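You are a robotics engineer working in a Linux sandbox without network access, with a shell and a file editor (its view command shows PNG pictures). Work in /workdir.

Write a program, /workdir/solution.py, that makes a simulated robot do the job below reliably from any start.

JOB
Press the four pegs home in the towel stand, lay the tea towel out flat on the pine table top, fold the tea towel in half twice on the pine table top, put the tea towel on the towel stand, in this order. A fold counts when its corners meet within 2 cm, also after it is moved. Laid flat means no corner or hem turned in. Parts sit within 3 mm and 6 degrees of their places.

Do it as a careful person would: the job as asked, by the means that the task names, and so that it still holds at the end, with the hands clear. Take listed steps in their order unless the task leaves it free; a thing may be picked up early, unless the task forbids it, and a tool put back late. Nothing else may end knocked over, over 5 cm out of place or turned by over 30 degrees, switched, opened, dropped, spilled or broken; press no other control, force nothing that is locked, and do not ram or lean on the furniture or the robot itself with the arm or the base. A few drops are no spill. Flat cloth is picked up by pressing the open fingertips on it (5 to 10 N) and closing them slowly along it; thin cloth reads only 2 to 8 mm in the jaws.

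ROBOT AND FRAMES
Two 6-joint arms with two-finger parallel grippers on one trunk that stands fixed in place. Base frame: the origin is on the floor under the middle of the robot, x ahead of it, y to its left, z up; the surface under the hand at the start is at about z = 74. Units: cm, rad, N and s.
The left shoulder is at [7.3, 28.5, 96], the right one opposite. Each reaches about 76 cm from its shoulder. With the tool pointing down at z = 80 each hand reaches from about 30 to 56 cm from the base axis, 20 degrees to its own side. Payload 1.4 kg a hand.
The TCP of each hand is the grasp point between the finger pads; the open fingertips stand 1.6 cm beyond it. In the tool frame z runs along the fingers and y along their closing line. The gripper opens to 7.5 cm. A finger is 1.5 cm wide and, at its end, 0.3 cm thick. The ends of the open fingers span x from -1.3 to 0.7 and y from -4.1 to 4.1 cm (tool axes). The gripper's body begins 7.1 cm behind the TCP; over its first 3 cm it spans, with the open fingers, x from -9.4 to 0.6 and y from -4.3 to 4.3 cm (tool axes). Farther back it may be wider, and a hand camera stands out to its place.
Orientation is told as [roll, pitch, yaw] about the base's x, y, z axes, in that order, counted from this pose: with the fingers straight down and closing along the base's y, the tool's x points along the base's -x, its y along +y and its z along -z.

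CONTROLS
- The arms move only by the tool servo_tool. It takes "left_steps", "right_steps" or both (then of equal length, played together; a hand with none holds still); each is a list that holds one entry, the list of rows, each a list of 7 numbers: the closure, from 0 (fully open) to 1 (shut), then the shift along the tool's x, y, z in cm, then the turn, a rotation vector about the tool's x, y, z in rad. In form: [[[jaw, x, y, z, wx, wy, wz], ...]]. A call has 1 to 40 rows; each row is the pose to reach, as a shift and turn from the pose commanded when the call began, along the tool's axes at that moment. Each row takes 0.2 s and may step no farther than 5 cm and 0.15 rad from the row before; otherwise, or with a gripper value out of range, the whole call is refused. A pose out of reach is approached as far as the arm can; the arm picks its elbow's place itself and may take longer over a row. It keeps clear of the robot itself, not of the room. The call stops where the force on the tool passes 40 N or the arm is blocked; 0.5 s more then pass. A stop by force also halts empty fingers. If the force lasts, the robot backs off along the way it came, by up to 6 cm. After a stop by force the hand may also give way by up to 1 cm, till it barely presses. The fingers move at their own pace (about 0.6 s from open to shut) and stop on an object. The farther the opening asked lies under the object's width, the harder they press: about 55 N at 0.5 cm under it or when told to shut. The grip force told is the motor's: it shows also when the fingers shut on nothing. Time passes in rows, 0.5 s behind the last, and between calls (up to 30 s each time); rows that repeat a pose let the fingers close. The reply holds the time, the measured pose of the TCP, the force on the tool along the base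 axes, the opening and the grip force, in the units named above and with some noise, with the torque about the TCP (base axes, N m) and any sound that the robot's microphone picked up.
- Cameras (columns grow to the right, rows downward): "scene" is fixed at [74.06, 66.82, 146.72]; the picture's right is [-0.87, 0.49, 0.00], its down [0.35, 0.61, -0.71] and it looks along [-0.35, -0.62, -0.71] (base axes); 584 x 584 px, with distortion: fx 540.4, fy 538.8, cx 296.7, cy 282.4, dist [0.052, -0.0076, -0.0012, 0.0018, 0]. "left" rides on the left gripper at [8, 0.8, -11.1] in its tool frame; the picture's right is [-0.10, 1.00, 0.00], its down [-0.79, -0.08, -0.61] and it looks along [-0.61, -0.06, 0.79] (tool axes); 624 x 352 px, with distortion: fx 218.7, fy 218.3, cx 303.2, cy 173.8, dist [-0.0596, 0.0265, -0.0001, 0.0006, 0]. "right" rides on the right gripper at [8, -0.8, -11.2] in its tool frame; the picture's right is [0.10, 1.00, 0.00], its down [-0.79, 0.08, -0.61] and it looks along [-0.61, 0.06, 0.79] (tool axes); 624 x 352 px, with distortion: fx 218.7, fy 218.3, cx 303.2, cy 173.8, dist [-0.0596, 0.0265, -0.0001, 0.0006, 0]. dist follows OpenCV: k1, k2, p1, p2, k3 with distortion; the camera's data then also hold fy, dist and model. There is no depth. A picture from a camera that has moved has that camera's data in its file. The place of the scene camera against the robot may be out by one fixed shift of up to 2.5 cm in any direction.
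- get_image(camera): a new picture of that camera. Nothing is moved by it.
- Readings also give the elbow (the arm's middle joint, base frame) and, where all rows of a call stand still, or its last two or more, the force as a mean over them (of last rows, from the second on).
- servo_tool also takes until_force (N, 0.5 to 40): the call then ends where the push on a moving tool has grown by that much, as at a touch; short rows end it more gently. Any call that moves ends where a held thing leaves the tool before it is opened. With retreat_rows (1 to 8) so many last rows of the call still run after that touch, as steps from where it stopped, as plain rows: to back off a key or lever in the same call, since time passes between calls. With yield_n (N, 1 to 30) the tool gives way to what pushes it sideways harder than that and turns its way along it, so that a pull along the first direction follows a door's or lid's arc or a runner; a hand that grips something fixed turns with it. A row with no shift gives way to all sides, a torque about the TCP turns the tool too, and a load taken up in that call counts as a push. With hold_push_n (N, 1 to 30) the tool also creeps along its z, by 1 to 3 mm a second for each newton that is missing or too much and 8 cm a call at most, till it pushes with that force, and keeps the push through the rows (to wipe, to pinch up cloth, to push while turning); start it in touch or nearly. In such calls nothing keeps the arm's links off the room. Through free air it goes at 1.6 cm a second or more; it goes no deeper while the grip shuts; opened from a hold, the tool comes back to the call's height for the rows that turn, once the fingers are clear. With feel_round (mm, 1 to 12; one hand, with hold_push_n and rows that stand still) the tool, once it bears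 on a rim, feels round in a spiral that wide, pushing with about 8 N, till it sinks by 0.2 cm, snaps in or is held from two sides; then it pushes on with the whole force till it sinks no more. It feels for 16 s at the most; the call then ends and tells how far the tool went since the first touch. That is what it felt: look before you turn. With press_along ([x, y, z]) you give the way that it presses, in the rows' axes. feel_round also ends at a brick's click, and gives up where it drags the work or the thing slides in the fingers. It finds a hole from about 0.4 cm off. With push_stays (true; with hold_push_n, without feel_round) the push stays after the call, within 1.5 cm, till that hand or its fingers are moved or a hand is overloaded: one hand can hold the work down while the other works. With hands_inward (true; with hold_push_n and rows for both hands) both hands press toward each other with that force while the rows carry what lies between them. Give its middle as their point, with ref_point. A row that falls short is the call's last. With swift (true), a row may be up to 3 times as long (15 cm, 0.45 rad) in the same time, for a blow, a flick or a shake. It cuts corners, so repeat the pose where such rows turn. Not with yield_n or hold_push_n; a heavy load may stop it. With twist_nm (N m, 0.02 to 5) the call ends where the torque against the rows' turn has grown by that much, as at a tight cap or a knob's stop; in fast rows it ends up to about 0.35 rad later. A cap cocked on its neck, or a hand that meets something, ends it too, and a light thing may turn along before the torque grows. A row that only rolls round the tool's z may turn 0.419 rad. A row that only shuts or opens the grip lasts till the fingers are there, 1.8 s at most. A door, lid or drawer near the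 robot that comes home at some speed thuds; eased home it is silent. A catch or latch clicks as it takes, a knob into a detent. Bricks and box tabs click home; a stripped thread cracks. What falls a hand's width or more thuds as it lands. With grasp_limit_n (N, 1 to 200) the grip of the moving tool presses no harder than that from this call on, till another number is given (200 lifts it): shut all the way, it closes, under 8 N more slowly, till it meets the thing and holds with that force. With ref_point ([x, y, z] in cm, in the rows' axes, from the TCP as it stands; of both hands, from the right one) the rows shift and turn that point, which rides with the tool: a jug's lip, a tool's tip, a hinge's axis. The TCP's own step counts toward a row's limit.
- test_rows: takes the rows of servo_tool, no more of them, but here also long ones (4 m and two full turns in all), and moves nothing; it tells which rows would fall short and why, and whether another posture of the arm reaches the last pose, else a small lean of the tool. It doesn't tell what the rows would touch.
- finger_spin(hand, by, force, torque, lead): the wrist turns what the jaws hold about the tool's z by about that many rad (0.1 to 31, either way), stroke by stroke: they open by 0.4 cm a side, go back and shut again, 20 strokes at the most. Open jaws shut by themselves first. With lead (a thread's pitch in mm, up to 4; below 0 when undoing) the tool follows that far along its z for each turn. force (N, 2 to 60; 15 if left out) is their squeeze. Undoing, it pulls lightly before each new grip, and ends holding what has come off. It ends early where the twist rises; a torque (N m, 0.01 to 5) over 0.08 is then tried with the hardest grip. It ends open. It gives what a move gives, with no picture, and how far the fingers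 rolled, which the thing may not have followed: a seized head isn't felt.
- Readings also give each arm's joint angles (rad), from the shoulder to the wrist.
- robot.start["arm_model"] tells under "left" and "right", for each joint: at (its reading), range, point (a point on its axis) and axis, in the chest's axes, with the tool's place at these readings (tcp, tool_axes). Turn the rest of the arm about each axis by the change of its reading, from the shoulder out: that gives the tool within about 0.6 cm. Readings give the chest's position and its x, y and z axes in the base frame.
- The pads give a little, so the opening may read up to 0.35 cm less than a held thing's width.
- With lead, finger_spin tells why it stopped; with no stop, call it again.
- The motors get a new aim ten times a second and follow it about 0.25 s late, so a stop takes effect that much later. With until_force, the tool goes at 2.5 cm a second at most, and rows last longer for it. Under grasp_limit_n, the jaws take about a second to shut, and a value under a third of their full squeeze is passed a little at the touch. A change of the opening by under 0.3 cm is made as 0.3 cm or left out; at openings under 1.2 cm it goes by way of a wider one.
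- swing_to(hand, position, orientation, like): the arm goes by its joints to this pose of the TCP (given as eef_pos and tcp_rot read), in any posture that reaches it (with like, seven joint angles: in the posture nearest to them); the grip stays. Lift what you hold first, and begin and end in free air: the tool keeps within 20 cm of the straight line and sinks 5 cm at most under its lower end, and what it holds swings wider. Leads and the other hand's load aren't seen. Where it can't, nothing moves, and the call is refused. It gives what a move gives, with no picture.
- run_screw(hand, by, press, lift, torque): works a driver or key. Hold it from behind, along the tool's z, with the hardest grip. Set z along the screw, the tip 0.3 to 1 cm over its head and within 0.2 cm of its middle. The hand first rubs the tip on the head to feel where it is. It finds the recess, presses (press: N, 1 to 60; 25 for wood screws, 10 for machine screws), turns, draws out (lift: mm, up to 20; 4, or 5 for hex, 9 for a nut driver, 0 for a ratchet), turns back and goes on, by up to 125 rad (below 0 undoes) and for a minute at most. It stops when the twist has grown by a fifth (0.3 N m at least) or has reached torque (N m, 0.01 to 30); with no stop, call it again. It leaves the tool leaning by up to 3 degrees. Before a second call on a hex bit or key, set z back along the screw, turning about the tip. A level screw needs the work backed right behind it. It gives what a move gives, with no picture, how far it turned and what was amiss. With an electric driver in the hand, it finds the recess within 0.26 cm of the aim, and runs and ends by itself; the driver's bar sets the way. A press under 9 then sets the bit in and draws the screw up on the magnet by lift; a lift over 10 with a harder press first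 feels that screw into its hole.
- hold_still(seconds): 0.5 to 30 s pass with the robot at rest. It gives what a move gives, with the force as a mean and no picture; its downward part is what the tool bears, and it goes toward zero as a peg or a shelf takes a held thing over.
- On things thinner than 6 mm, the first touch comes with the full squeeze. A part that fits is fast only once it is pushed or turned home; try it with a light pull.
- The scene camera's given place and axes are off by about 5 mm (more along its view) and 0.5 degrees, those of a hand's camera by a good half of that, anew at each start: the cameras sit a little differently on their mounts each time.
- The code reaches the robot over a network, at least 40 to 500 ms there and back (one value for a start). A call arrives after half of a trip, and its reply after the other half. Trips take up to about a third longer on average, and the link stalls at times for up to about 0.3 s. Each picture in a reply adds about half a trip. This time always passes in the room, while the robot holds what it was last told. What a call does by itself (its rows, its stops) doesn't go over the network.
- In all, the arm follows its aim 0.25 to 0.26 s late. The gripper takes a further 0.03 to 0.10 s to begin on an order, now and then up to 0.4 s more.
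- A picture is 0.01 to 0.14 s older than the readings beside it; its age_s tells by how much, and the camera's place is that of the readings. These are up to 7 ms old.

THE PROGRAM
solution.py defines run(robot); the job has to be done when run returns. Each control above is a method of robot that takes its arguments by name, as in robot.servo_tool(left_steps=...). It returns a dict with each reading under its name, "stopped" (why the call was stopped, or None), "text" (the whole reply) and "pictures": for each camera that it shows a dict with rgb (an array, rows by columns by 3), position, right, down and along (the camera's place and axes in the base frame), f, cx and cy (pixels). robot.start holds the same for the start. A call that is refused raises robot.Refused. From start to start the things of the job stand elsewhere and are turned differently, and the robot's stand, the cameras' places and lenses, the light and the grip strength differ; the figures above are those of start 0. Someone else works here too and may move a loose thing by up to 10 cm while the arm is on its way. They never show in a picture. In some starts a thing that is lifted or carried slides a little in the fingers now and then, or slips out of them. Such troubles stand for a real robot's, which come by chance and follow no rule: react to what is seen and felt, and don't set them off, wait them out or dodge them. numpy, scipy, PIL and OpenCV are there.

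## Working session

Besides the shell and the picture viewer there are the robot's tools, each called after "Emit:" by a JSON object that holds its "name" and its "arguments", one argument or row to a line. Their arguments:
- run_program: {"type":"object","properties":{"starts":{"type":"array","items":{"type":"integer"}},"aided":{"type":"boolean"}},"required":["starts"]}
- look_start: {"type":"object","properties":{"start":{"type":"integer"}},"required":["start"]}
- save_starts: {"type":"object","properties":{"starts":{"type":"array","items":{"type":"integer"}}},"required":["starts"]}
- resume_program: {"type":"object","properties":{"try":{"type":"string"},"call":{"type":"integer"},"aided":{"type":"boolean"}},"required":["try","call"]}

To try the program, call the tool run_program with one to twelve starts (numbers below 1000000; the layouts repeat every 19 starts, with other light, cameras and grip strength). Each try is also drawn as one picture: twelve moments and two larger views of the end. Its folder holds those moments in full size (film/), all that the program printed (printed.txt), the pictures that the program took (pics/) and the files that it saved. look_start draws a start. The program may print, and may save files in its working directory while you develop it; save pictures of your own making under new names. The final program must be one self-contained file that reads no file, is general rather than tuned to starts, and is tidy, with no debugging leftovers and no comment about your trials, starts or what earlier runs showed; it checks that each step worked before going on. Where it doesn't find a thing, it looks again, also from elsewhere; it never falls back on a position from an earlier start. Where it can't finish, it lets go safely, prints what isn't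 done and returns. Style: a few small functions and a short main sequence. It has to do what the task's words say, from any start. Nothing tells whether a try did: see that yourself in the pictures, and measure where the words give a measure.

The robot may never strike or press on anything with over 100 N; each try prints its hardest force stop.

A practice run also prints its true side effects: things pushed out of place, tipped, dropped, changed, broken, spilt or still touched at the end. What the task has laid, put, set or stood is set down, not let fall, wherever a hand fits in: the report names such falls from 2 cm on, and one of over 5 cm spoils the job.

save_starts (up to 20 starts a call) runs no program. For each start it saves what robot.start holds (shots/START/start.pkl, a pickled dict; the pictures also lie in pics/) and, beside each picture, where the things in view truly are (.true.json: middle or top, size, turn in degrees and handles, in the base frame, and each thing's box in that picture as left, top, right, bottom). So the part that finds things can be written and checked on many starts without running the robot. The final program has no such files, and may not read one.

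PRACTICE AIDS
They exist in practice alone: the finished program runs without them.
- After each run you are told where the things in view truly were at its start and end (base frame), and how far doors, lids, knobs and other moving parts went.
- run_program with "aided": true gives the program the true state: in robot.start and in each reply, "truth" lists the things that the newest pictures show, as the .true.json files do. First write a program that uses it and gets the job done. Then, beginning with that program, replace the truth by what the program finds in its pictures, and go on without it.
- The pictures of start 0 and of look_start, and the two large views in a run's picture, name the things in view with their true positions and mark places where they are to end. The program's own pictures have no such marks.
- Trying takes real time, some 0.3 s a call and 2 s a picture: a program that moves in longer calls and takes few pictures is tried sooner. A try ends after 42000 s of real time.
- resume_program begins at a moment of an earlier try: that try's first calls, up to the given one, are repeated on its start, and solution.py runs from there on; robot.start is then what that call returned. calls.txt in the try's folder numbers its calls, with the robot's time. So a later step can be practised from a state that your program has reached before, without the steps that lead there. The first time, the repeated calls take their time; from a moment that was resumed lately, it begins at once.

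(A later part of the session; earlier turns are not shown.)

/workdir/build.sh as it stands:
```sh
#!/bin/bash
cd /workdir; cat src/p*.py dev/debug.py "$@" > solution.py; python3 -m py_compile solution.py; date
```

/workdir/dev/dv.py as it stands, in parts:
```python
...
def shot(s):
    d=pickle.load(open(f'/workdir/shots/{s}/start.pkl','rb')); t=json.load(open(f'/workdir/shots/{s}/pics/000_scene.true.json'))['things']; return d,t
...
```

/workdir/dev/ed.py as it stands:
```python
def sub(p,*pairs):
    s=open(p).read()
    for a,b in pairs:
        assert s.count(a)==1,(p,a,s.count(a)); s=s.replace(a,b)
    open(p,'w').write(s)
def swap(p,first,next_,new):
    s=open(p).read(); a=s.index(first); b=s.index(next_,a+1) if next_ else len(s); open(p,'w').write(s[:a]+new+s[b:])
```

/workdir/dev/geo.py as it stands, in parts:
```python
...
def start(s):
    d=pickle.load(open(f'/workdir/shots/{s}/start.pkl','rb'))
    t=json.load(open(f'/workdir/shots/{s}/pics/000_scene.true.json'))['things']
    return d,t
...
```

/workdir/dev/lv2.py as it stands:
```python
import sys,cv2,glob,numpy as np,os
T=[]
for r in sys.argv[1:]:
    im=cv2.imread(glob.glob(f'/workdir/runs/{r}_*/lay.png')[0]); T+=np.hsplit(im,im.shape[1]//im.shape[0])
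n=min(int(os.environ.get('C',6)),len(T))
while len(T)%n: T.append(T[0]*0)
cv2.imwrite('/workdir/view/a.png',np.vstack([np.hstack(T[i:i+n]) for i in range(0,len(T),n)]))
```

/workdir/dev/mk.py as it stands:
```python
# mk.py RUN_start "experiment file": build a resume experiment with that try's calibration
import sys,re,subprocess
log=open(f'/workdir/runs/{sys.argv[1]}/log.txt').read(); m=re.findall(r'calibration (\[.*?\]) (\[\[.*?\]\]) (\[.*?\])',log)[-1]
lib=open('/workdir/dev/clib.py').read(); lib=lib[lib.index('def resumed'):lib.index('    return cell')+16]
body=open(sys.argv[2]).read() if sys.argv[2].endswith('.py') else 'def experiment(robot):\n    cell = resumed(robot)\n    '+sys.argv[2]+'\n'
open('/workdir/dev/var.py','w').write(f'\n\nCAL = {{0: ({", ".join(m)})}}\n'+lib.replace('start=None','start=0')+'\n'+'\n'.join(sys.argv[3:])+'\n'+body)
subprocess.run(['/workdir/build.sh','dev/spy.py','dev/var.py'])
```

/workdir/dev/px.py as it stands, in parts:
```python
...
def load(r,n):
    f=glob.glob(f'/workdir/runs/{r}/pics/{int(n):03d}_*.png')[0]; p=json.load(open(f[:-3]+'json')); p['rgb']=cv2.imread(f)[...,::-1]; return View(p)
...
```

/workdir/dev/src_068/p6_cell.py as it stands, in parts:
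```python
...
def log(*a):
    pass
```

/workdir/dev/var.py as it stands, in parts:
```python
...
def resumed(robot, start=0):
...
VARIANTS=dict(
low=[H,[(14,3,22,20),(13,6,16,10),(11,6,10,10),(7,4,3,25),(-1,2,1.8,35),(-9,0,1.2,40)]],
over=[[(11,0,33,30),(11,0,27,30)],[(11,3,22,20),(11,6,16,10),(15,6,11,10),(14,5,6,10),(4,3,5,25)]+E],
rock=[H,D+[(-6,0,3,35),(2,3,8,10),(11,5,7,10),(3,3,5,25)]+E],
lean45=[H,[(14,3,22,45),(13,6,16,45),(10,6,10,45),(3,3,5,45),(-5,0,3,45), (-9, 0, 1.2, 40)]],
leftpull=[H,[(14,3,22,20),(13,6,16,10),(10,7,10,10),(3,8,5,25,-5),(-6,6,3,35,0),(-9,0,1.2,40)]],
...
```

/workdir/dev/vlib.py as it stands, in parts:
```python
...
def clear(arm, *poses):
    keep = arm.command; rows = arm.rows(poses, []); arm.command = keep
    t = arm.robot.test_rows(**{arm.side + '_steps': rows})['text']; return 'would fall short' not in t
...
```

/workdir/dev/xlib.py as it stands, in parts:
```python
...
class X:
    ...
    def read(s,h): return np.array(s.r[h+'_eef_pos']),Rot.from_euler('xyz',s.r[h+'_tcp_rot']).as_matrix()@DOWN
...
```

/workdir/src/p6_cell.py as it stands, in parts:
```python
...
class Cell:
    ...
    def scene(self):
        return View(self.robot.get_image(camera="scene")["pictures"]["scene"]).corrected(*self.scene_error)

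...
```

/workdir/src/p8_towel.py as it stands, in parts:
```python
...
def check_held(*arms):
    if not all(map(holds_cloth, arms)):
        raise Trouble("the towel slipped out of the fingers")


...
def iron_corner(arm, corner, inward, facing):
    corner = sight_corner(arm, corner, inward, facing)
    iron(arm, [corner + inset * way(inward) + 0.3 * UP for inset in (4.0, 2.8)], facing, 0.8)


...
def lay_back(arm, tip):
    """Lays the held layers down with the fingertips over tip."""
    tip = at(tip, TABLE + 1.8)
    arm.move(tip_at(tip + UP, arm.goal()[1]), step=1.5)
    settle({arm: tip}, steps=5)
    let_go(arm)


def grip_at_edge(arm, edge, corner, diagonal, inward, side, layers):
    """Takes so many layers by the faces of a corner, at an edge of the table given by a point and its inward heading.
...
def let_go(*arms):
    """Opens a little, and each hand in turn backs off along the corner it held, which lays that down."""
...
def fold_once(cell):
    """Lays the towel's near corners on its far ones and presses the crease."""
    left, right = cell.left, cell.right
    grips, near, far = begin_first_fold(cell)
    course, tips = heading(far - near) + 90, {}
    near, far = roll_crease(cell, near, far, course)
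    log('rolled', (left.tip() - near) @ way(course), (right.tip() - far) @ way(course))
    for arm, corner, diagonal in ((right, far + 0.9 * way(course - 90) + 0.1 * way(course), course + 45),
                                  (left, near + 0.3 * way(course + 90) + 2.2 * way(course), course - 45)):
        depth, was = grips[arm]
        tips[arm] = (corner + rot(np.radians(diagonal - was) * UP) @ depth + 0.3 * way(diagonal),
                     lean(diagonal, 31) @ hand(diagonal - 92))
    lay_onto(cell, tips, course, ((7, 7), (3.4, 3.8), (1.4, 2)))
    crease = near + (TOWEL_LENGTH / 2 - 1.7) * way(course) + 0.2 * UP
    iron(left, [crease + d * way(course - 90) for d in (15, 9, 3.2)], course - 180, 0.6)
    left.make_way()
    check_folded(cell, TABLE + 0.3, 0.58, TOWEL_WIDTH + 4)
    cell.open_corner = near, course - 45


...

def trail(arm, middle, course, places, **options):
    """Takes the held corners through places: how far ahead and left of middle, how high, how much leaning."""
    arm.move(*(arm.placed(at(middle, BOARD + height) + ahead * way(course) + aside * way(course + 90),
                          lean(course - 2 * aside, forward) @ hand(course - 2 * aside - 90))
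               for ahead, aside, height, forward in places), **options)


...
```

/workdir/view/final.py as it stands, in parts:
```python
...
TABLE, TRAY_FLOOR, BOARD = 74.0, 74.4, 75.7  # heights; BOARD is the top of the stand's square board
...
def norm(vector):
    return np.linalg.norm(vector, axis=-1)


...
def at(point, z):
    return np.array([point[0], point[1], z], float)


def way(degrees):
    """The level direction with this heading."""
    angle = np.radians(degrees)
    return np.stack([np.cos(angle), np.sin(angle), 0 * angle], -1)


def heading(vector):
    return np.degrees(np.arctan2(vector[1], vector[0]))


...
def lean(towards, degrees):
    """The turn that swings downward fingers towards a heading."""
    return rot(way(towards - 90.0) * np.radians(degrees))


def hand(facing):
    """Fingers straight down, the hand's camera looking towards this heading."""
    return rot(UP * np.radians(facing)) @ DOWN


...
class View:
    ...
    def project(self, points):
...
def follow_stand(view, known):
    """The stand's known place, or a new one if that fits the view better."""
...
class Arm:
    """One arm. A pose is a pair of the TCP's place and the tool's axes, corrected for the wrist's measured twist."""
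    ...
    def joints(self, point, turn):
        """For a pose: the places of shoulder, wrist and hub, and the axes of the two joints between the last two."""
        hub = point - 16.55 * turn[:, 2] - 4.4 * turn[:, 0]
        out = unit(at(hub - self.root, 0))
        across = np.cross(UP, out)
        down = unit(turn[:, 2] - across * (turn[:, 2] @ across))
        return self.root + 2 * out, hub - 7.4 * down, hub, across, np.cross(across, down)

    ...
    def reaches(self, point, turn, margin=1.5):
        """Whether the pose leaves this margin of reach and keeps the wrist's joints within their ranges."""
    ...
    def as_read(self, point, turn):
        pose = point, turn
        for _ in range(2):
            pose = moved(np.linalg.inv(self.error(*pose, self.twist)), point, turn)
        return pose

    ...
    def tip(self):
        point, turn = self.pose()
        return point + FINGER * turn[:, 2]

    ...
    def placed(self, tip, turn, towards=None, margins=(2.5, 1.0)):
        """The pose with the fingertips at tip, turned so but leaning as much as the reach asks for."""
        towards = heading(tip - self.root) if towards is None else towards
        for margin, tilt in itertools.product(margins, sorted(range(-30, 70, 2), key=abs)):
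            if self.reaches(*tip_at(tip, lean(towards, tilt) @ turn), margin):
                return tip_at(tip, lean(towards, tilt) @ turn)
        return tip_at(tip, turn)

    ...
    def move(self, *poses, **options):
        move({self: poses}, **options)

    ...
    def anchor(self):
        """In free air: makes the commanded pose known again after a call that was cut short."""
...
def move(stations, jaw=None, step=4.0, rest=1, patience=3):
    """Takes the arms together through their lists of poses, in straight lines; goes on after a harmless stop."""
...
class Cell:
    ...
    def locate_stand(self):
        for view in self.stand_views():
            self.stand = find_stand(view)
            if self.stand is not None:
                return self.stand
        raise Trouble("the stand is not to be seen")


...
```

View /workdir/view/a.png

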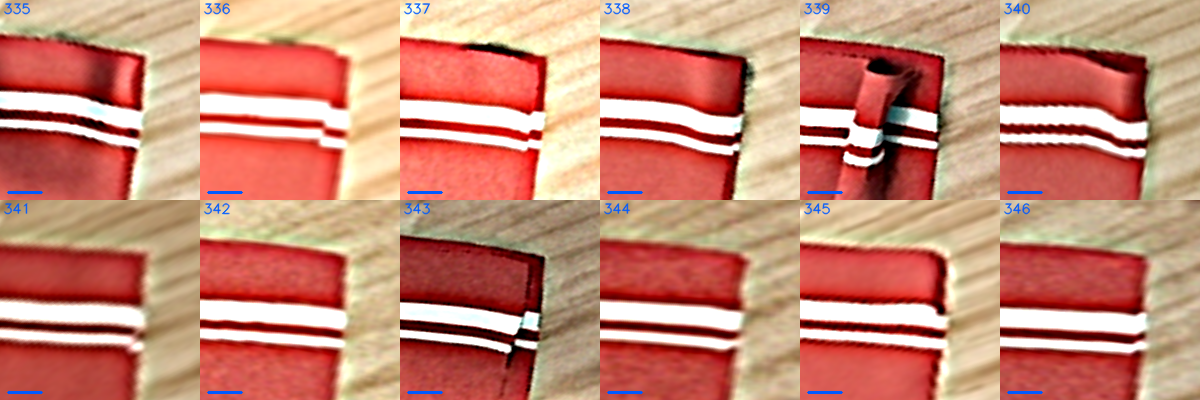

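```bash
cd /workdir && cat > dev/ends.txt <<'E'
335 [[41.1, 27.7, 76.3], [41.4, 28.5, 75.8], [41.1, 28.5, 75.9], [40.9, 29.4, 76.2]]
336 [[39.2, 27.2, 76.3], [39.8, 28.1, 75.8], [39.2, 27.8, 76.0], [39.0, 27.3, 76.1]]
337 [[41.2, 28.0, 76.2], [41.7, 27.4, 75.8], [41.5, 27.7, 75.9], [42.1, 29.1, 76.1]]
338 [[40.8, 36.7, 76.3], [41.0, 36.5, 75.9], [41.0, 37.1, 76.0], [41.1, 38.0, 76.1]]
339 [[38.7, 33.5, 76.1], [38.0, 33.8, 75.9], [38.1, 34.4, 76.0], [38.8, 34.6, 76.1]]
340 [[38.0, 27.5, 76.0], [38.4, 28.2, 75.8], [38.2, 28.5, 75.9], [37.9, 28.7, 76.1]]
341 [[41.4, 29.4, 76.3], [41.5, 30.3, 75.8], [41.6, 30.3, 76.0], [41.1, 30.6, 76.1]]
342 [[35.9, 25.0, 76.3], [36.1, 26.3, 75.8], [35.2, 25.3, 75.8], [35.4, 24.9, 75.9]]
343 [[38.1, 30.9, 76.6], [40.8, 31.9, 75.8], [38.5, 31.4, 75.8], [38.1, 31.7, 76.0]]
344 [[39.7, 37.2, 76.3], [39.8, 36.9, 75.8], [39.1, 37.6, 75.9], [40.0, 37.3, 76.1]]
345 [[42.2, 27.2, 76.1], [42.3, 27.7, 75.8], [42.1, 27.8, 76.0], [42.1, 28.4, 76.1]]
346 [[40.9, 25.4, 76.2], [42.0, 26.8, 75.8], [40.4, 26.0, 75.8], [40.5, 25.4, 75.9]]
E
cat > dev/st5.py <<'E'
# corner offsets in the packet's frame (u along 2nd course, w along 1st), at the end
exec(open('/workdir/dev/dv.py').read())
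np.set_printoptions(precision=1,sign=' ',floatmode='fixed')
YAW={0:-93,1:-111,2:-82,3:-65,4:-116,12:-71,13:-111,14:-106,15:-104,16:-81,17:-74,18:-68}
def stand(s):
    x=[a for a in shot(s%19)[1] if a['name']=='towel stand'][0]; k=[k for k in x if 'yaw' in k or 'turn' in k][0]; return x['centre'],x[k]+90
def frame(s):
    c,y=stand(s); return np.clip(y,*heading(at(c,0)-[8,0,0]-[7.3,28.5,0])+np.array([-8,45]))-38
R=[]
for r in sys.argv[2:]:
    for d in sorted(glob.glob(f'/workdir/runs/{r}_start*')):
        e=[x for x in map(json.loads,open(d+'/data.jsonl')) if x['kind']=='end']; s=int(d[-3:])
        if e: t=frame(s)-stand(s)[1]; R.append((f'{r}_{s}',s%19,np.array(e[0]['miss'])@np.array([way(t),way(t+90)]).T))
for l in open('/workdir/dev/ends.txt'):
    s=int(l[:3]); c=np.array(eval(l[4:])); t=frame(s)
    if s>=int(sys.argv[1]): R.append((f'    {s}',s%19,(c-c.mean(0))@np.array([way(t),way(t+90)]).T))
F=lambda q:np.r_[q[0]-q[3],q[1]-q[2],(q[0]+q[3]-q[1]-q[2])/2]
print('            A-D u,w  B-C u,w  top-bottom u,w')
for n,l,q in R: print(n,'%2d'%l,F(q),round(norm(q[:,None]-q).max(),2))
X=np.array([F(q) for _,_,q in R]); np.set_printoptions(precision=2); print('mean',X.mean(0),'sd',X.std(0)); print(np.corrcoef(X.T)); np.save('/workdir/view/X.npy',X)
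E
python3 dev/st5.py 335 137 157
```

```text
            A-D u,w  B-C u,w  top-bottom u,w
137_287  2 [-0.0 -0.7  0.9  0.1 -0.6 -0.2] 1.2
137_288  3 [ 0.4 -1.0  0.3 -0.3 -0.1  0.1] 1.1
137_289  4 [ 0.4 -0.8 -0.0 -0.5 -0.1  0.2] 0.9
137_290  5 [ 0.7 -1.2  0.2  0.1 -0.8  0.4] 1.58
137_291  6 [ 0.0 -0.2  0.8 -0.2  0.4 -0.3] 0.95
137_292  7 [ 0.3 -1.1  0.0 -0.3  0.4  0.1] 1.1
137_293  8 [ 0.4  0.0  0.6  0.7 -0.2 -0.6] 1.22
137_294  9 [ 0.5 -1.5 -0.1  0.1 -0.3  0.2] 1.55
137_295 10 [ 0.3 -0.1  0.6  1.2  0.4 -0.4] 1.34
137_296 11 [ 0.2  0.2  0.5  1.1  0.7 -0.8] 1.4
137_297 12 [ 0.2 -0.2  0.2  0.5 -0.6  0.2] 0.76
137_298 13 [ 0.9 -1.6  0.1 -0.2 -0.1  0.3] 1.89
157_259 12 [ 0.4 -0.8  0.2 -0.0 -0.2  0.5] 1.02
157_269  3 [-0.0 -0.3  0.2 -0.0  0.3  0.1] 0.51
157_273  7 [-1.2 -0.0  0.4  0.2 -0.3  0.3] 1.17
157_281 15 [ 0.5 -0.8  0.1  0.2  0.1  0.1] 0.9
157_283 17 [ 0.6 -0.9  0.2 -0.6  0.0  0.2] 1.12
157_295 10 [ 0.4  0.1  0.1  0.7  0.8 -0.3] 1.08
157_296 11 [-0.1  0.7  1.2  0.2  0.5  0.1] 1.21
157_305  1 [-0.3 -0.5  0.8 -0.2  0.1 -0.9] 1.29
157_310  6 [ 0.6 -0.3  0.3 -0.1  0.0  0.2] 0.67
157_318 14 [ 0.4  0.3  1.0  1.4  0.4 -0.2] 1.72
157_323  0 [-0.7  0.8  1.2  0.2 -0.1  0.3] 1.18
157_329  6 [-0.6  0.1  0.9 -0.6  1.2 -0.1] 1.98
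    335 12 [ 0.7 -1.5  0.3  0.1 -0.3 -0.0] 1.71
    336 13 [ 0.2  0.1  0.2  0.6  0.3 -0.8] 1.13
    337 14 [ 0.2 -1.4  0.4 -0.1 -0.7  0.7] 1.75
    338 15 [ 0.3 -1.3  0.3 -0.5 -0.3  0.5] 1.5
    339 16 [ 0.4 -1.0  0.2 -0.6  0.6  0.3] 1.13
    340 17 [ 0.5 -1.1  0.3 -0.2 -0.2 -0.4] 1.2
    341 18 [ 0.6 -1.1 -0.1 -0.0 -0.2 -0.4] 1.24
    342  0 [ 0.3  0.4  0.0  1.3  0.6 -0.6] 1.57
    343  1 [ 0.5 -0.6  1.5  1.8 -1.0 -1.2] 2.88
    344  2 [-0.2 -0.2  0.9 -0.3  0.4  0.2] 0.99
    345  3 [ 0.4 -1.1  0.2 -0.1 -0.1  0.0] 1.2
    346  4 [ 0.2  0.3  0.3  1.8  0.5 -1.0] 2.05
mean [ 0.24 -0.51  0.42  0.21  0.04 -0.09] sd [ 0.42  0.66  0.38  0.65  0.47  0.46]
[[ 1.00 -0.57 -0.46  0.06 -0.21 -0.02]
 [-0.57  1.00  0.50  0.51  0.50 -0.41]
 [-0.46  0.50  1.00  0.28  0.00 -0.30]
 [ 0.06  0.51  0.28  1.00  0.03 -0.67]
 [-0.21  0.50  0.00  0.03  1.00 -0.20]
 [-0.02 -0.41 -0.30 -0.67 -0.20  1.00]]
```

```bash
cd /workdir && cat src/p6_cell.py; cat > dev/st6.py <<'E'
import io,contextlib
with contextlib.redirect_stdout(io.StringIO()): exec(open('/workdir/dev/st5.py').read())
import re
np.set_printoptions(precision=1)
O=[]
for n,l,q in R:
    s=int(n[-3:]); d=sorted(glob.glob(f'/workdir/runs/{n[:3].strip() or "*"}_start{s}'))[0]
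    e=np.array(json.load(open(sorted(glob.glob(d+'/pics/*scene.json'))[0]))['position'])
    try: m=re.findall(r'calibration (\[.*?\]) (\[\[.*?\]\]) (\[.*?\])',open(d+'/log.txt').read())[-1][1]
    except Exception: m=''
    f=F(q); O.append((round((f[1]+f[3])/2,1),n,l,stand(s)[0][1],round(stand(s)[1]),e.round(),m))
for o in sorted(O,key=lambda o:o[0]): print(*o)
E
python3 dev/st6.py 335 137 157
```

```text
# ---------------------------------------------------------------- the workplace

class Cell:
    """Both arms, the scene camera and what has been seen of the workplace."""

    def __init__(self, robot):
        self.robot, self.left, self.right = robot, Arm(robot, "left"), Arm(robot, "right")
        self.scene_error = np.eye(4), np.zeros(3)
        self.stand = None  # its x, y and heading
        self.spot = None  # the place on the table's near edge where the towel's corners are gripped
        self.side_edge = None  # a point of the table's right edge, and the heading from there into the table
        self.open_corner = None  # where the folded towel's corners meet, and the heading from there into the cloth

    def scene(self):
        return View(self.robot.get_image(camera="scene")["pictures"]["scene"]).corrected(*self.scene_error)

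    def park(self, *arms, jaw=None):
        move({arm: [arm.outward(at([29, 0.85 * arm.root[1]], 99), 10)] for arm in arms}, jaw)
        for arm in arms:
            arm.anchor()

    def stand_views(self):
        yield self.scene()
        for place, tilt in (([30, 26, 104], 20), ([36, 42, 106], 25), ([38, 14, 102], 20)):
            self.left.move(self.left.outward(place, tilt))
            yield self.left.look()

    def locate_stand(self):
        for view in self.stand_views():
            self.stand = find_stand(view)
            if self.stand is not None:
                return self.stand
        raise Trouble("the stand is not to be seen")


def sight_holes(view, stand):
    """The middles of the stand's holes as a view shows them whose camera may be turned and shifted a little."""
    def askew(points, v):
        return view.eye + v[:, None, 3:] + (points - view.eye) @ rot(v[:, :3])

    outline = partial(askew, board_outline(view.eye, np.insert(stand, 2, BOARD)[None])[0])
    error = fit_board(view, outline, np.zeros(6), np.repeat([0.17, 2], 3), np.repeat([0.04, 2], 3))
    guesses = [] if error is None else askew(square(stand, HOLE_HALF, BOARD), error[None])[0]
    holes = [find_hole(view, guess, 1.6, least=0.25) for guess in guesses]
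    return np.array([hole for hole in holes if hole is not None]).reshape(-1, 3)


def solve_mounts(stand, sightings):
    """Fits the stand, a twist for each of the three cameras and a shift for each picture to the holes seen."""
    def misses(values):
        holes = square(values[:3], HOLE_HALF, BOARD)
        twists, shifts = values[3:12].reshape(3, 3), values[12:].reshape(-1, 3)
        errors = [twists / [[0.008], [0.07], [0.07]]]
        for (camera, error, view, seen), shift in zip(sightings, shifts):
            nearest = holes[norm(seen[:, None] - square(stand, HOLE_HALF, BOARD)).argmin(1)]
            errors += [(view.corrected(error(twists[camera]), shift).project(nearest) - view.project(seen)) / 0.5,
                       shift / (0.3 if camera else 1.5)]
        return np.concatenate([np.ravel(error) for error in errors])

    result = least_squares(misses, np.r_[stand, np.zeros(9 + 3 * len(sightings))], loss="soft_l1", x_scale="jac")
    log('shifts', result.x[15:])
    return result.x[:3], result.x[3:12].reshape(3, 3), result.x[12:15], result.cost


def calibrate(cell):
    """Measures from the stand's holes how the scene camera and the wrists truly sit."""
    left, right = cell.left, cell.right
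    for veer in (0, -14, 14):
        cell.park(left, right, jaw=1.0)
        stand, sightings = cell.locate_stand(), []
        for arm, place, tilt in ((right, [35, stand[1] - 32, 100], 32), (right, [42, stand[1] - 29, 94], 42),
                                 (left, [30, stand[1] - 9, 101], 17), (left, [35, stand[1] + 10, 97], 20)):
            if arm is left:
                cell.park(right)
            facing = heading(at(stand, 0) - place) + veer
            arm.move((np.array(place), lean(facing, tilt) @ hand(facing)))
            view = arm.look()
            sightings.append((1 + (arm is right), partial(arm.error, *arm.reading()), view, sight_holes(view, stand)))
        cell.park(left)
        view = cell.scene()
        sightings.insert(0, (0, partial(motion, view.eye), view, sight_holes(view, stand)))
        stand, twists, shift, cost = solve_mounts(stand, sightings)
        counts = [len(sighting[3]) for sighting in sightings]
        log("calibration", stand, np.degrees(twists), shift, cost, counts, truth('towel stand')[:1] and truth('towel stand')[0]['centre'])
        if cost < 45 and min(sum(counts[1:3]), sum(counts[3:])) >= 5:
            cell.stand, cell.scene_error = stand, (motion(view.eye, twists[0]), shift)
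            left.twist, right.twist = twists[1:]
            return
    raise Trouble("the cameras could not be matched to the stand")Traceback (most recent call last):
  File "/workdir/dev/st6.py", line 8, in <module>
    e=np.array(json.load(open(sorted(glob.glob(d+'/pics/*scene.json'))[0]))['position'])
                              ~~~~~~~~~~~~~~~~~~~~~~~~~~~~~~~~~~~~~~~~^^^
IndexError: list index out of range
```

```bash
cd /workdir && python3 - <<'E'
exec(open('dev/ed.py').read())
sub('dev/st6.py',("    e=np.array(json.load(open(sorted(glob.glob(d+'/pics/*scene.json'))[0]))['position'])","    g=sorted(glob.glob(d+'/pics/*scene.json')); e=np.array(json.load(open(g[0]))['position']) if g else np.zeros(3)"))
E
python3 dev/st6.py 335 137 157
```

```text
-0.9 137_298 13 26.8 -21 [ 0.0  0.0  0.0] [[0.56, -0.0, 0.08], [-2.25, 0.99, 3.68], [0.2, -0.63, -1.46]]
-0.9     338 15 41.1 -14 [ 48.0 -74.0 153.0] 
-0.8     339 16 39.2 9 [ 68.0 -71.0 149.0] 
-0.7 137_288 3 34.1 25 [ 0.0  0.0  0.0] [[-0.09, -0.14, 0.1], [0.43, -1.56, -4.56], [1.56, 1.73, -5.15]]
-0.7 137_289 4 24.2 -26 [ 0.0  0.0  0.0] [[-0.09, 0.08, -0.22], [1.92, -0.98, -2.91], [-0.64, -0.99, -1.89]]
-0.7 137_292 7 41.0 16 [ 0.0  0.0  0.0] [[0.26, 0.01, -0.14], [0.16, -1.65, -0.52], [1.21, -3.02, -0.32]]
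-0.7 137_294 9 35.6 -5 [ 0.0  0.0  0.0] [[-0.31, -0.16, 0.36], [0.46, 2.72, -1.32], [0.21, 3.01, -0.46]]
-0.7 157_283 17 34.2 16 [ 61.0 -80.0 139.0] [[-0.37, 0.11, -0.18], [-1.03, 2.66, 0.4], [-0.11, 4.25, -1.63]]
-0.7     335 12 34.6 19 [  94.0   34.0  172.0] 
-0.7     337 14 27.8 -16 [ 60.0 -64.0 162.0] 
-0.6 137_290 5 34.2 21 [ 0.0  0.0  0.0] [[0.18, 0.15, 0.02], [-0.73, 4.65, -2.45], [-0.23, 2.58, 1.12]]
-0.6     340 17 34.2 16 [ 93.0 -38.0 170.0] 
-0.6     345 3 34.1 25 [  51.0   81.0  157.0] 
-0.5     341 18 36.0 22 [  38.0   89.0  149.0] 
-0.4 157_259 12 34.6 19 [  61.0   65.0  170.0] [[0.02, -0.03, -0.04], [0.38, -3.06, 0.79], [0.81, 1.82, -0.21]]
-0.3 137_287 2 41.4 8 [ 0.0  0.0  0.0] [[-0.56, 0.11, -0.1], [-1.28, -1.09, 0.48], [1.83, -0.81, -6.41]]
-0.3 157_281 15 41.1 -14 [ 55.0 -75.0 150.0] [[-0.0, -0.11, 0.36], [-0.62, -4.45, 0.13], [0.36, -4.27, 4.59]]
-0.3 157_305 1 34.0 -21 [  54.0   64.0  172.0] [[-0.0, -0.04, 0.63], [-0.95, 4.83, 3.19], [2.17, -0.16, -0.2]]
-0.3     344 2 41.4 8 [  93.0  100.0  175.0] 
-0.2 137_291 6 33.9 -7 [ 0.0  0.0  0.0] [[0.09, -0.13, -0.0], [0.43, 2.3, 0.08], [1.37, 2.41, 1.07]]
-0.2 157_269 3 34.1 25 [ 64.0 -73.0 152.0] [[-0.4, 0.18, -0.19], [0.55, -1.66, -4.99], [0.95, 2.31, -5.79]]
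-0.2 157_310 6 33.9 -7 [  96.0   36.0  166.0] [[0.09, 0.06, 0.25], [-0.25, 2.19, -0.19], [0.41, 2.76, 0.57]]
-0.2 157_329 6 33.9 -7 [  59.0   58.0  170.0] [[-0.08, 0.02, 0.02], [0.22, 2.41, 0.03], [0.33, 2.64, 0.44]]
0.1 157_273 7 41.0 16 [  55.0   70.0  171.0] [[0.14, -0.17, -0.11], [-0.02, -1.58, -0.69], [1.63, -3.08, -0.43]]
0.2 137_297 12 34.6 19 [ 0.0  0.0  0.0] [[0.07, -0.2, 0.23], [0.65, -3.07, 0.12], [0.77, 2.17, -1.08]]
0.4 137_293 8 30.3 18 [ 0.0  0.0  0.0] [[0.1, 0.18, 0.05], [-1.03, 2.67, 1.78], [1.34, -1.35, -2.15]]
0.4 157_295 10 29.5 15 [  79.0   56.0  164.0] [[-0.0, 0.02, 0.2], [0.28, 3.56, 0.16], [1.08, 1.12, -2.71]]
0.4     336 13 26.8 -21 [  92.0   83.0  182.0] 
0.5 157_296 11 37.4 -10 [  58.0   83.0  153.0] [[0.36, 0.01, 0.31], [-2.56, -3.08, -1.2], [0.07, 5.13, -1.62]]
0.5 157_323 0 27.0 -3 [  52.0  112.0  216.0] [[0.39, -0.03, -0.23], [-0.55, -2.49, 3.47], [0.48, -0.48, -2.63]]
0.6 137_295 10 29.5 15 [ 0.0  0.0  0.0] [[-0.01, 0.04, 0.15], [0.22, 3.58, 0.19], [1.13, 1.11, -2.7]]
0.6 137_296 11 37.4 -10 [ 0.0  0.0  0.0] [[0.31, 0.0, 0.28], [-2.6, -3.06, -1.25], [0.04, 5.14, -1.66]]
0.6     343 1 34.0 -21 [ 62.0 -76.0 147.0] 
0.9 157_318 14 27.8 -16 [  97.0   12.0  171.0] [[-0.14, -0.11, 0.44], [1.06, 0.43, 0.01], [1.5, 1.06, 1.38]]
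0.9     342 0 27.0 -3 [  83.0   59.0  150.0] 
1.0     346 4 24.2 -26 [  90.0   68.0  142.0] 
```

```bash
cd /workdir && python3 - <<'E'
exec(open('dev/ed.py').read())
sub('src/p8_towel.py',("far + 0.9 * way(course - 90) + 0.1 * way(course)","far + 1.0 * way(course - 90) - 0.4 * way(course)"),("+ 2.2 * way(course), course - 45","+ 2.55 * way(course), course - 45"))
E
tail -24 runs/166_start345/calls.txt | cut -c1-60 | tr '\n' ';'; echo; tail -24 runs/166_start342/calls.txt | cut -c1-60 | tr '\n' ';'; grep calibration runs/157_start269/log.txt; sed -n '/def resumed/,/return cell/p' dev/clib.py; cat runs/149_start326/log.txt | head -3
```

```text
524 796.4 s get_image;525 800.2 s servo_tool;526 800.4 s get_image;527 807.3 s servo_tool;528 813.0 s servo_tool;529 814.0 s servo_tool;530 815.3 s servo_tool;531 818.1 s servo_tool;532 821.5 s servo_tool;533 824.8 s servo_tool;534 825.9 s hold_still;535 826.1 s get_image;536 827.9 s servo_tool;537 829.5 s servo_tool;538 831.2 s servo_tool;539 832.7 s servo_tool;540 834.3 s servo_tool;541 836.0 s servo_tool;542 839.3 s servo_tool;543 839.4 s get_image;544 841.5 s servo_tool;545 841.7 s get_image;546 843.7 s servo_tool;547 845.6 s servo_tool;
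537 786.5 s servo_tool;538 788.3 s servo_tool;539 789.3 s servo_tool;540 790.4 s hold_still;541 790.5 s get_image;542 794.3 s servo_tool;543 794.4 s get_image;544 800.3 s servo_tool;545 806.0 s servo_tool;546 807.0 s servo_tool;547 808.2 s servo_tool;548 810.8 s servo_tool;549 814.8 s servo_tool;550 818.8 s servo_tool;551 819.9 s hold_still;552 820.1 s get_image;553 821.8 s servo_tool;554 823.2 s servo_tool;555 824.9 s servo_tool;556 826.3 s servo_tool;557 827.7 s servo_tool;558 829.3 s servo_tool;559 833.4 s servo_tool;560 833.5 s get_image;  30.8 c18 p6 calibration [51.43, 34.3, 25.15] [[-0.4, 0.18, -0.19], [0.55, -1.66, -4.99], [0.95, 2.31, -5.79]] [0.69, -0.86, -0.98] 7.53 [4, 3, 4, 4, 3] [51.1, 34.1, 74.8]
def resumed(robot, start=None):
    robot.start = dict(robot.start, **{'chest position': [0, 0, 96.0], 'arm_model': {h: {'point': [[6.0, y, -4.09]]} for h, y in (('left', 30.), ('right', -30.))}})
    cell = Cell(robot); pic = robot.get_image(camera='scene')['pictures']['scene']; eye = np.array(pic['position'])
    if start is None:
        c = truth('towel stand')[0]['centre']; start = min(CAL, key=lambda s: norm(np.array(CAL[s][0][:2]) - c[:2]))
    stand, tw, shift = CAL[start]; tw = np.radians(tw)
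    cell.stand, cell.scene_error = np.array(stand), (motion(eye, tw[0]), np.array(shift)); cell.left.twist, cell.right.twist = tw[1:]
    for arm in (cell.left, cell.right):
        arm.jaw = float(arm.width() < 0.8) or 1 - arm.width() / 7.5
        arm.command = arm.reading()
    return cell
calibration [51.57, 34.13, 24.49] [[0.5, 0.06, 0.09], [0.53, -1.49, -4.9], [1.51, 2.32, -5.67]] [0.46, 0.89, -1.0] 6.0
```

```bash
cd /workdir && echo "calibration [51.4, 34.2, 25.0] [[0, 0, 0], [0.55, -1.6, -4.95], [1.2, 2.3, -5.7]] [0, 0, 0] 6.0" > runs/166_start345/log.txt; echo "calibration [48.0, 27.2, -3.5] [[0, 0, 0], [-0.55, -2.49, 3.47], [0.48, -0.48, -2.63]] [0, 0, 0] 6.0" > runs/166_start342/log.txt
cat > dev/x_l3.py <<'E'
def experiment(robot):
    cell = resumed(robot); arm = cell.left; arm.jaw = 1.0; stand = cell.stand; T = []; size = 220
    course0 = np.clip(stand[2], *heading(at(stand, 0) - 8 * way(0) - arm.root) + np.array([-8, 45]))
    def shot(name, half=15):
        v = cell.scene(); m = at(stand, BOARD + 0.6) + 1.5 * way(course); s = np.linspace(half, -half, size)
        px = v.project(m + s[:, None, None] * way(course) + s[None, :, None] * way(course + 90)).astype(np.float32); im = cv2.remap(v.rgb, px[..., 0], px[..., 1], cv2.INTER_CUBIC)
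        im = np.clip(im + 1.5 * (im - cv2.GaussianBlur(im, (0, 0), size / 25)), 0, 255).astype(np.uint8)
        cv2.line(im, (8, size - 8), (8 + int(size / half), size - 8), (0, 90, 255), 2); cv2.putText(im, name, (3, 12), 0, 0.45, (0, 255, 255), 1, cv2.LINE_AA); T.append(im)
        cv2.imwrite('lay.png', np.hstack(T)[..., ::-1])
    def go(places, **o):
        P = [arm.placed(at(middle, BOARD + p[2]) + p[0] * way(course) + p[1] * way(course + 90), lean(course + y + 90, p[5] if len(p) > 5 else 0) @ lean(course + y, p[3]) @ hand(course + y - 90)) for p in places for y in [p[4] if len(p) > 4 else -2 * p[1]]]
        print([(round(np.degrees(np.arcsin(t[:, 2] @ way(course)))), round(np.degrees(np.arcsin(t[:, 2] @ way(course + 90))))) for _, t in P], end=' ') if SAY else 0
        arm.move(*P, **o)
    for name, (dc, hang, legs) in VARIANTS.items():
        course = course0 + dc; middle = at(stand, BOARD) - 2.4 * way(course + 90)
        try:
            go(hang, step=2.5, rest=4); go(legs, step=2); shot(name)
        except Trouble as t: print(name, 'failed'); arm.anchor()
        if name != list(VARIANTS)[-1]: go([(-3, 0, 10, 25), (5, 0, 20, 20), (10, 0, 30, 20)], step=2)
        print() if SAY else 0
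E
python3 dev/mk.py 166_start345 dev/x_l3.py "SAY=1" "H=[(14, 0, 33, 30), (14.5, 0, 27, 30)];E=[(4.5, 3, 4.5, 25),(-4, 0.5, 2.8, 35), (-8.6, 0, 1.2, 40)]" "VARIANTS=dict(
late=(0,H,[(14,2.5,24,30),(9,5,20,25),(7,5,10,10),(2,2,5,25)]+E[1:]),
new=(0,H,[(14.5, 2.5, 22, 20), (13.5, 5, 16, 15), (11, 5, 10, 15)]+E),
cur=(0,H,[(14, 2.5, 24, 30), (9, 5, 21, 25), (3, 4.2, 15, 20), (-3, 1.5, 8, 25),(-6.5, 0, 3.5, 35), (-8, 0, 1.2, 40)]),
s9=(0,H,[(14, 4.5, 23, 20,-8), (12, 9, 18, 15,-18), (10, 8, 10, 15,-18)]+E),
yaw=(0,[(14,0,33,30,-20),(14,0,27,20,-25)],[(14, 2.5, 22, 20,-25), (13, 5, 16, 15,-25), (11, 5, 10, 15,-25)]+E),
side0=(90,[(8,0,30,0),(14,0,27,0)],[(14, 2.5, 22, 0), (13, 5, 16, 0), (11, 5, 10, 0)]+E),
side30=(90,[(8,0,30,0),(14,0,27,30)],[(14, 2.5, 22, 25), (13, 5, 16, 20), (11, 5, 10, 15)]+E),
)"
```

```text
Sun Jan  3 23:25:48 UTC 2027
```

Emit:
{"name": "resume_program", "arguments": {
  "try": "166_start345",
  "call": 526,
  "aided": true
}}

```text
start 345: the program ran to its end; ended at 894 s after 28 calls; force stops 0; side effects: tea towel is still touched; picture: runs/167_start345/film.png
truly, at the start (base frame, cm): towel stand middle [51.1, 34.1, 74.8], turned -65.0 degrees; pine peg middle [35.9, -23.4, 77.4], turned -89.0 degrees; pine peg middle [36.0, -28.6, 77.4], turned -89.0 degrees; pine peg middle [36.1, -33.8, 77.4], turned -89.0 degrees; pine peg middle [36.2, -39.0, 77.4], turned -89.0 degrees; tea towel middle [58.4, -30.1, 75.2], its own corners [[44.1, -16.2, 74.1], [46.0, -40.5, 74.1], [71.2, -42.8, 74.1], [70.9, -19.5, 74.1]], 48% lying open; pine table top top [69.5, 40.0, 74.0], turned -90.0 degrees; towel stand top [51.1, 34.1, 75.7], turned -65.0 degrees; peg tray middle [36.0, -31.2, 74.6], turned -89.0 degrees
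truly, at the end (base frame, cm): towel stand middle [51.0, 34.1, 74.8], turned -65.0 degrees; pine peg middle [34.8, 40.1, 77.5], turned 1.0 degrees; pine peg middle [57.0, 50.3, 77.5], turned 8.0 degrees; pine peg middle [67.2, 28.1, 77.5], turned 6.0 degrees; pine peg middle [45.0, 17.9, 77.5], turned -5.0 degrees; tea towel middle [51.8, 34.9, 76.2], its own corners [[56.5, 26.8, 80.3], [56.9, 27.2, 79.2], [56.3, 26.7, 79.3], [56.1, 26.7, 79.1]], 25% lying open; pine table top top [69.5, 40.0, 74.0], turned -90.0 degrees; towel stand top [51.0, 34.1, 75.7], turned -65.0 degrees; peg tray middle [36.0, -31.2, 74.6], turned -89.0 degrees
[(55, -6), (47, -4)] [(40, -5), (25, -4), (10, -2), (25, -2), (35, -1), (40, 0)] [(25, 0), (22, -1), (43, -6)] 
[(55, -6), (47, -4)] [(37, -6), (26, -5), (19, -3), (25, -3), (35, -1), (40, 0)] [(25, 0), (22, -1), (43, -6)] 
[(55, -6), (47, -4)] [(40, -5), (25, -4), (20, -3), (25, -1), (35, 0), (40, 0)] [(25, 0), (22, -1), (43, -6)] 
[(55, -6), (47, -4)] [(35, -6), (22, -6), (14, -5), (25, -3), (35, -1), (40, 0)] [(25, 0), (22, -1), (43, -6)] 
[(46, -14), (38, -14)] [(31, -12), (23, -8), (14, -6), (25, -3), (35, -1), (40, 0)] [(25, 0), (22, -1), (43, -6)] 
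[(-5, -32), (-1, -26)] [(0, -12), (0, 0), (0, 0), (24, -6), (25, -21), (23, -28)] [(16, -21), (15, -22), (16, -32)] 
[(-5, -32), (29, -26)] [(25, -13), (20, -3), (15, -3), (24, -6), (25, -21), (23, -28)] 
real s 346
```

```bash
cd /workdir; C=4 python3 dev/lv2.py 167
```

```text
(no output)
```

View /workdir/view/a.png

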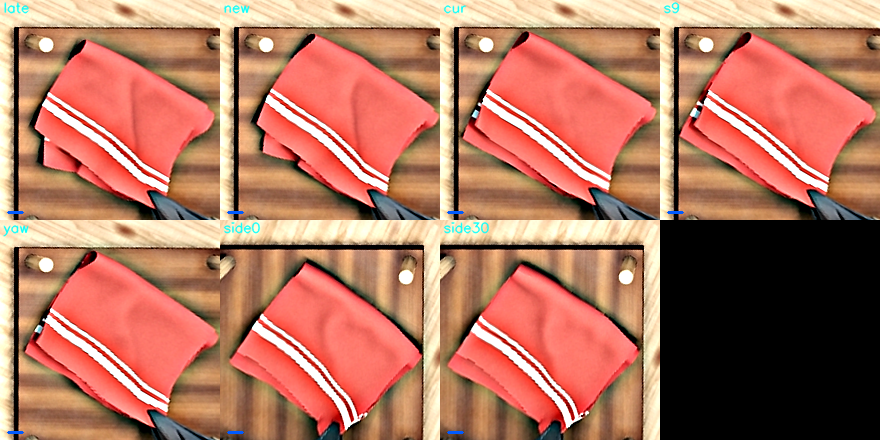

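```bash
cd /workdir && cat > dev/mk4.sh <<'E'
#!/bin/bash
cd /workdir
python3 dev/mk.py $1 dev/x_l3.py "SAY=0" "H=[(14, 0, 33, 30), (14.5, 0, 27, 30)];E=[(4.5, 3, 4.5, 25),(-4, 0.5, 2.8, 35), (-8.6, 0, 1.2, 40)]" "
YAW=(0,[(10,0,30,20,-20),(13.5,0,27,20,-25)],[(14,3,22,20,-25),(13,6,16,15,-25),(11,6,10,15,-25)]+E)
SIDE=(90,[(8,0,30,0),(14,0,27,0)],[(14, 2.5, 22, 0), (13, 5, 16, 0), (11, 5, 10, 0)]+E)
YAWCUR=(0,[(10,0,30,20,-20),(14,0,27,20,-25)],[(14, 2.5, 24, 30,-25), (9, 5, 21, 25,-25), (3, 4.2, 15, 20,-20), (-3, 1.5, 8, 25,-10),(-6.5, 0, 3.5, 35), (-8, 0, 1.2, 40)])
VARIANTS=dict($2)"
E
chmod +x dev/mk4.sh; dev/mk4.sh 166_start345 "yaw=YAW,yawcur=YAWCUR"
```

```text
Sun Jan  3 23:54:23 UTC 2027
```

Emit:
{"name": "resume_program", "arguments": {
  "try": "166_start345",
  "call": 526,
  "aided": true
}}

```text
start 345: the program ran to its end; ended at 825 s after 8 calls; force stops 0; side effects: tea towel is still touched; picture: runs/168_start345/film.png
truly, at the start (base frame, cm): towel stand middle [51.1, 34.1, 74.8], turned -65.0 degrees; pine peg middle [35.9, -23.4, 77.4], turned -89.0 degrees; pine peg middle [36.0, -28.6, 77.4], turned -89.0 degrees; pine peg middle [36.1, -33.8, 77.4], turned -89.0 degrees; pine peg middle [36.2, -39.0, 77.4], turned -89.0 degrees; tea towel middle [58.4, -30.1, 75.2], its own corners [[44.1, -16.2, 74.1], [46.0, -40.5, 74.1], [71.2, -42.8, 74.1], [70.9, -19.5, 74.1]], 48% lying open; pine table top top [69.5, 40.0, 74.0], turned -90.0 degrees; towel stand top [51.1, 34.1, 75.7], turned -65.0 degrees; peg tray middle [36.0, -31.2, 74.6], turned -89.0 degrees
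truly, at the end (base frame, cm): towel stand middle [51.0, 34.1, 74.8], turned -65.0 degrees; pine peg middle [34.8, 40.1, 77.5], turned 1.0 degrees; pine peg middle [57.0, 50.3, 77.5], turned 8.0 degrees; pine peg middle [67.2, 28.1, 77.5], turned 6.0 degrees; tea towel middle [52.5, 35.6, 76.2], its own corners [[44.3, 27.7, 79.7], [44.6, 28.4, 78.7], [44.3, 28.4, 79.1], [44.2, 28.9, 79.1]], 26% lying open; pine table top top [69.5, 40.0, 74.0], turned -90.0 degrees; towel stand top [51.0, 34.1, 75.7], turned -65.0 degrees; peg tray middle [36.0, -31.2, 74.6], turned -89.0 degrees
real s 87
```

```bash
cd /workdir && dev/mk4.sh 157_start259 "yaw=YAW,side=SIDE,yawcur=YAWCUR"
```

```text
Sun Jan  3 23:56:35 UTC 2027
```

Emit:
{"name": "resume_program", "arguments": {
  "try": "157_start259",
  "call": 711,
  "aided": true
}}

```text
start 259: the program ran to its end; ended at 957 s after 12 calls; force stops 0; side effects: tea towel is still touched; picture: runs/169_start259/film.png
truly, at the start (base frame, cm): towel stand middle [51.6, 34.6, 74.8], turned -71.0 degrees; pine peg middle [36.3, -24.1, 77.4], turned -87.0 degrees; pine peg middle [36.5, -29.3, 77.4], turned -87.0 degrees; pine peg middle [36.7, -34.5, 77.4], turned -87.0 degrees; pine peg middle [37.0, -39.7, 77.4], turned -87.0 degrees; tea towel middle [58.4, -30.1, 75.2], its own corners [[44.1, -16.2, 74.1], [46.0, -40.5, 74.1], [71.2, -42.8, 74.1], [70.9, -19.5, 74.1]], 48% lying open; pine table top top [69.5, 40.0, 74.0], turned -90.0 degrees; towel stand top [51.6, 34.6, 75.7], turned -71.0 degrees; peg tray middle [36.6, -31.9, 74.6], turned -87.0 degrees
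truly, at the end (base frame, cm): towel stand middle [51.7, 34.6, 74.8], turned -71.0 degrees; pine peg middle [36.2, 42.3, 77.5], turned 6.0 degrees; pine peg middle [59.3, 50.1, 77.5], turned 14.0 degrees; pine peg middle [67.1, 27.0, 77.5], turned 3.0 degrees; tea towel middle [52.2, 35.9, 76.6], its own corners [[43.7, 29.3, 80.1], [44.1, 29.5, 79.1], [43.8, 29.4, 79.6], [43.6, 30.2, 79.7]], 25% lying open; pine table top top [69.5, 40.0, 74.0], turned -90.0 degrees; towel stand top [51.7, 34.6, 75.7], turned -71.0 degrees; peg tray middle [36.6, -31.9, 74.6], turned -87.0 degrees
real s 162
```

```bash
cd /workdir; C=5 python3 dev/lv2.py 168 169
```

```text
(no output)
```

View /workdir/view/a.png

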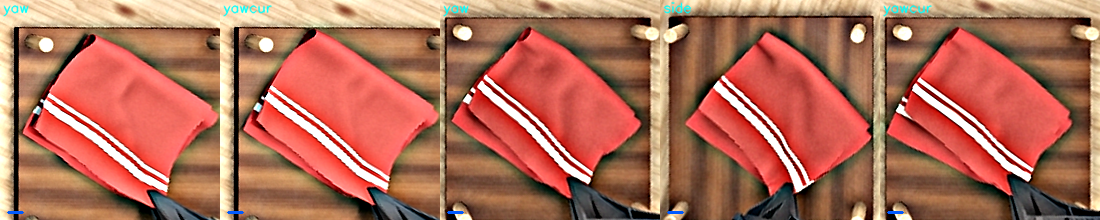

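```bash
cd /workdir && python3 - <<'E'
exec(open('dev/ed.py').read())
s=open('src/p8_towel.py').read(); i=s.index('def trail(arm'); j=s.index('    let_go(arm)\n    iron_corner(arm, middle')
s=s[:i]+'''def trail(arm, middle, course, hanging, places, **options):
    """Takes the held corners through places: how far ahead and left of middle, how high, how much leaning.

    The towel faces along course where it lies, and along hanging where it hangs."""
    def pose(ahead, aside, height, forward):
        facing = np.interp(height, [2, 10], [course, hanging])
        return arm.placed(at(middle, BOARD + height) + ahead * way(course) + aside * way(course + 90),
                          lean(facing, forward) @ hand(facing - 90))

    arm.move(*(pose(*place) for place in places), **options)


def put_on_stand(cell):
    """The left hand takes all four corners, lowers the towel onto the stand and draws it out towards itself.

    Coming down steeply, askew and a little to the left keeps the creased ends together and spreads them out."""
    arm, (corner, diagonal), stand = cell.left, cell.open_corner, cell.locate_stand()
    inward = min(diagonal, 15)
    grip_at_edge(arm, (cell.spot, 0), corner, diagonal, inward, -90, 4)
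    trail(arm, arm.tip(), inward, inward, ((2, 0, 3, 35), (6, 0, 10, 20), (12, 0, 30, 20)), step=2.5)
    stand = follow_stand(cell.scene(), stand)
    outward = heading(at(stand, 0) - 8 * way(0) - arm.root)
    course = np.clip(stand[2], outward - 8, outward + 45)
    middle = at(stand, BOARD) - 2.4 * way(course + 90)
    over_stand = partial(trail, arm, middle, course, max(course - 22, outward - 17))
    over_stand(((10, 0, 31, 20), (13.5, 0, 27, 20)), step=2.5, rest=4)
    check_held(arm)
    over_stand(((14, 2.8, 22, 20), (13, 5.5, 16, 15), (11, 5.5, 10, 15), (4.5, 3, 4.5, 25), (-4, 0.5, 2.8, 35),
                (-8.6, 0, 1.2, 40)), step=2)
'''+s[j:]
open('src/p8_towel.py','w').write(s)
E
cat > dev/reach.py <<'E'
exec(open('/workdir/dev/dv.py').read())
class Rb: pass
r=Rb(); r.start=shot(0)[0]; arm=Arm(r,'left'); got=[]
arm.move=lambda *P,**o: got.extend(P)
worst=[]
for tw in ([0,0,0],[2,4,5],[-2,-4,-5],[-2,4,5],[2,-4,-5]):
 arm.twist=np.radians(tw)
 for x in (46,50,54):
  for y in (22,33,44):
   for yaw in (-27,0,27):
    stand=np.array([x,y,yaw]); got.clear()
    outward = heading(at(stand, 0) - 8 * way(0) - arm.root); course = np.clip(stand[2], outward - 8, outward + 45); middle = at(stand, BOARD) - 2.4 * way(course + 90)
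    trail(arm, middle, course, max(course - 22, outward - 17),((10, 0, 31, 20), (13.5, 0, 27, 20),(14, 2.8, 22, 20), (13, 5.5, 16, 15), (11, 5.5, 10, 15), (4.5, 3, 4.5, 25), (-4, 0.5, 2.8, 35),(-8.6, 0, 1.2, 40)))
    roll=[np.degrees(np.arccos(arm.joints(*arm.as_read(*p))[4]@arm.as_read(*p)[1][:,0])) for p in got]
    worst.append((round(max(roll)),int(np.argmax(roll)),sum(not arm.reaches(*p,1.0) for p in got),round(max(np.degrees(np.arccos(-p[1][2,2])) for p in got)),tw,x,y,yaw))
for w in sorted(worst)[-8:]: print(w)
print(sum(w[2]>0 for w in worst),len(worst),max(w[3] for w in worst)); print(r.start['arm_model']['left']['range'])
E
python3 dev/reach.py
```

```text
(110, 4, 0, 40, [-2, -4, -5], 50, 33, 0)
(110, 4, 0, 46, [-2, -4, -5], 54, 33, -27)
(111, 4, 0, 40, [2, -4, -5], 50, 22, -27)
(111, 4, 0, 46, [2, -4, -5], 54, 22, -27)
(112, 4, 0, 40, [2, -4, -5], 46, 22, -27)
(112, 4, 0, 46, [-2, -4, -5], 54, 22, -27)
(113, 4, 0, 40, [-2, -4, -5], 46, 22, -27)
(113, 4, 0, 40, [-2, -4, -5], 50, 22, -27)
0 135 50
[[-2.58309, 3.01942], [-1.53589, 2.05949], [0.0, 0.0], [0.03491, 3.05433], [-1.53589, 1.53589], [0.03491, 3.10669], [-2.05949, 2.05949]]
```

```bash
cd /workdir && sed -i 's/outward - 17))/outward - 15))/' src/p8_towel.py && python3 dev/final.py; cp view/final.py solution.py
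```

```text
big find_miss 30
big shake_out 26
1559 lines ['log(']
```

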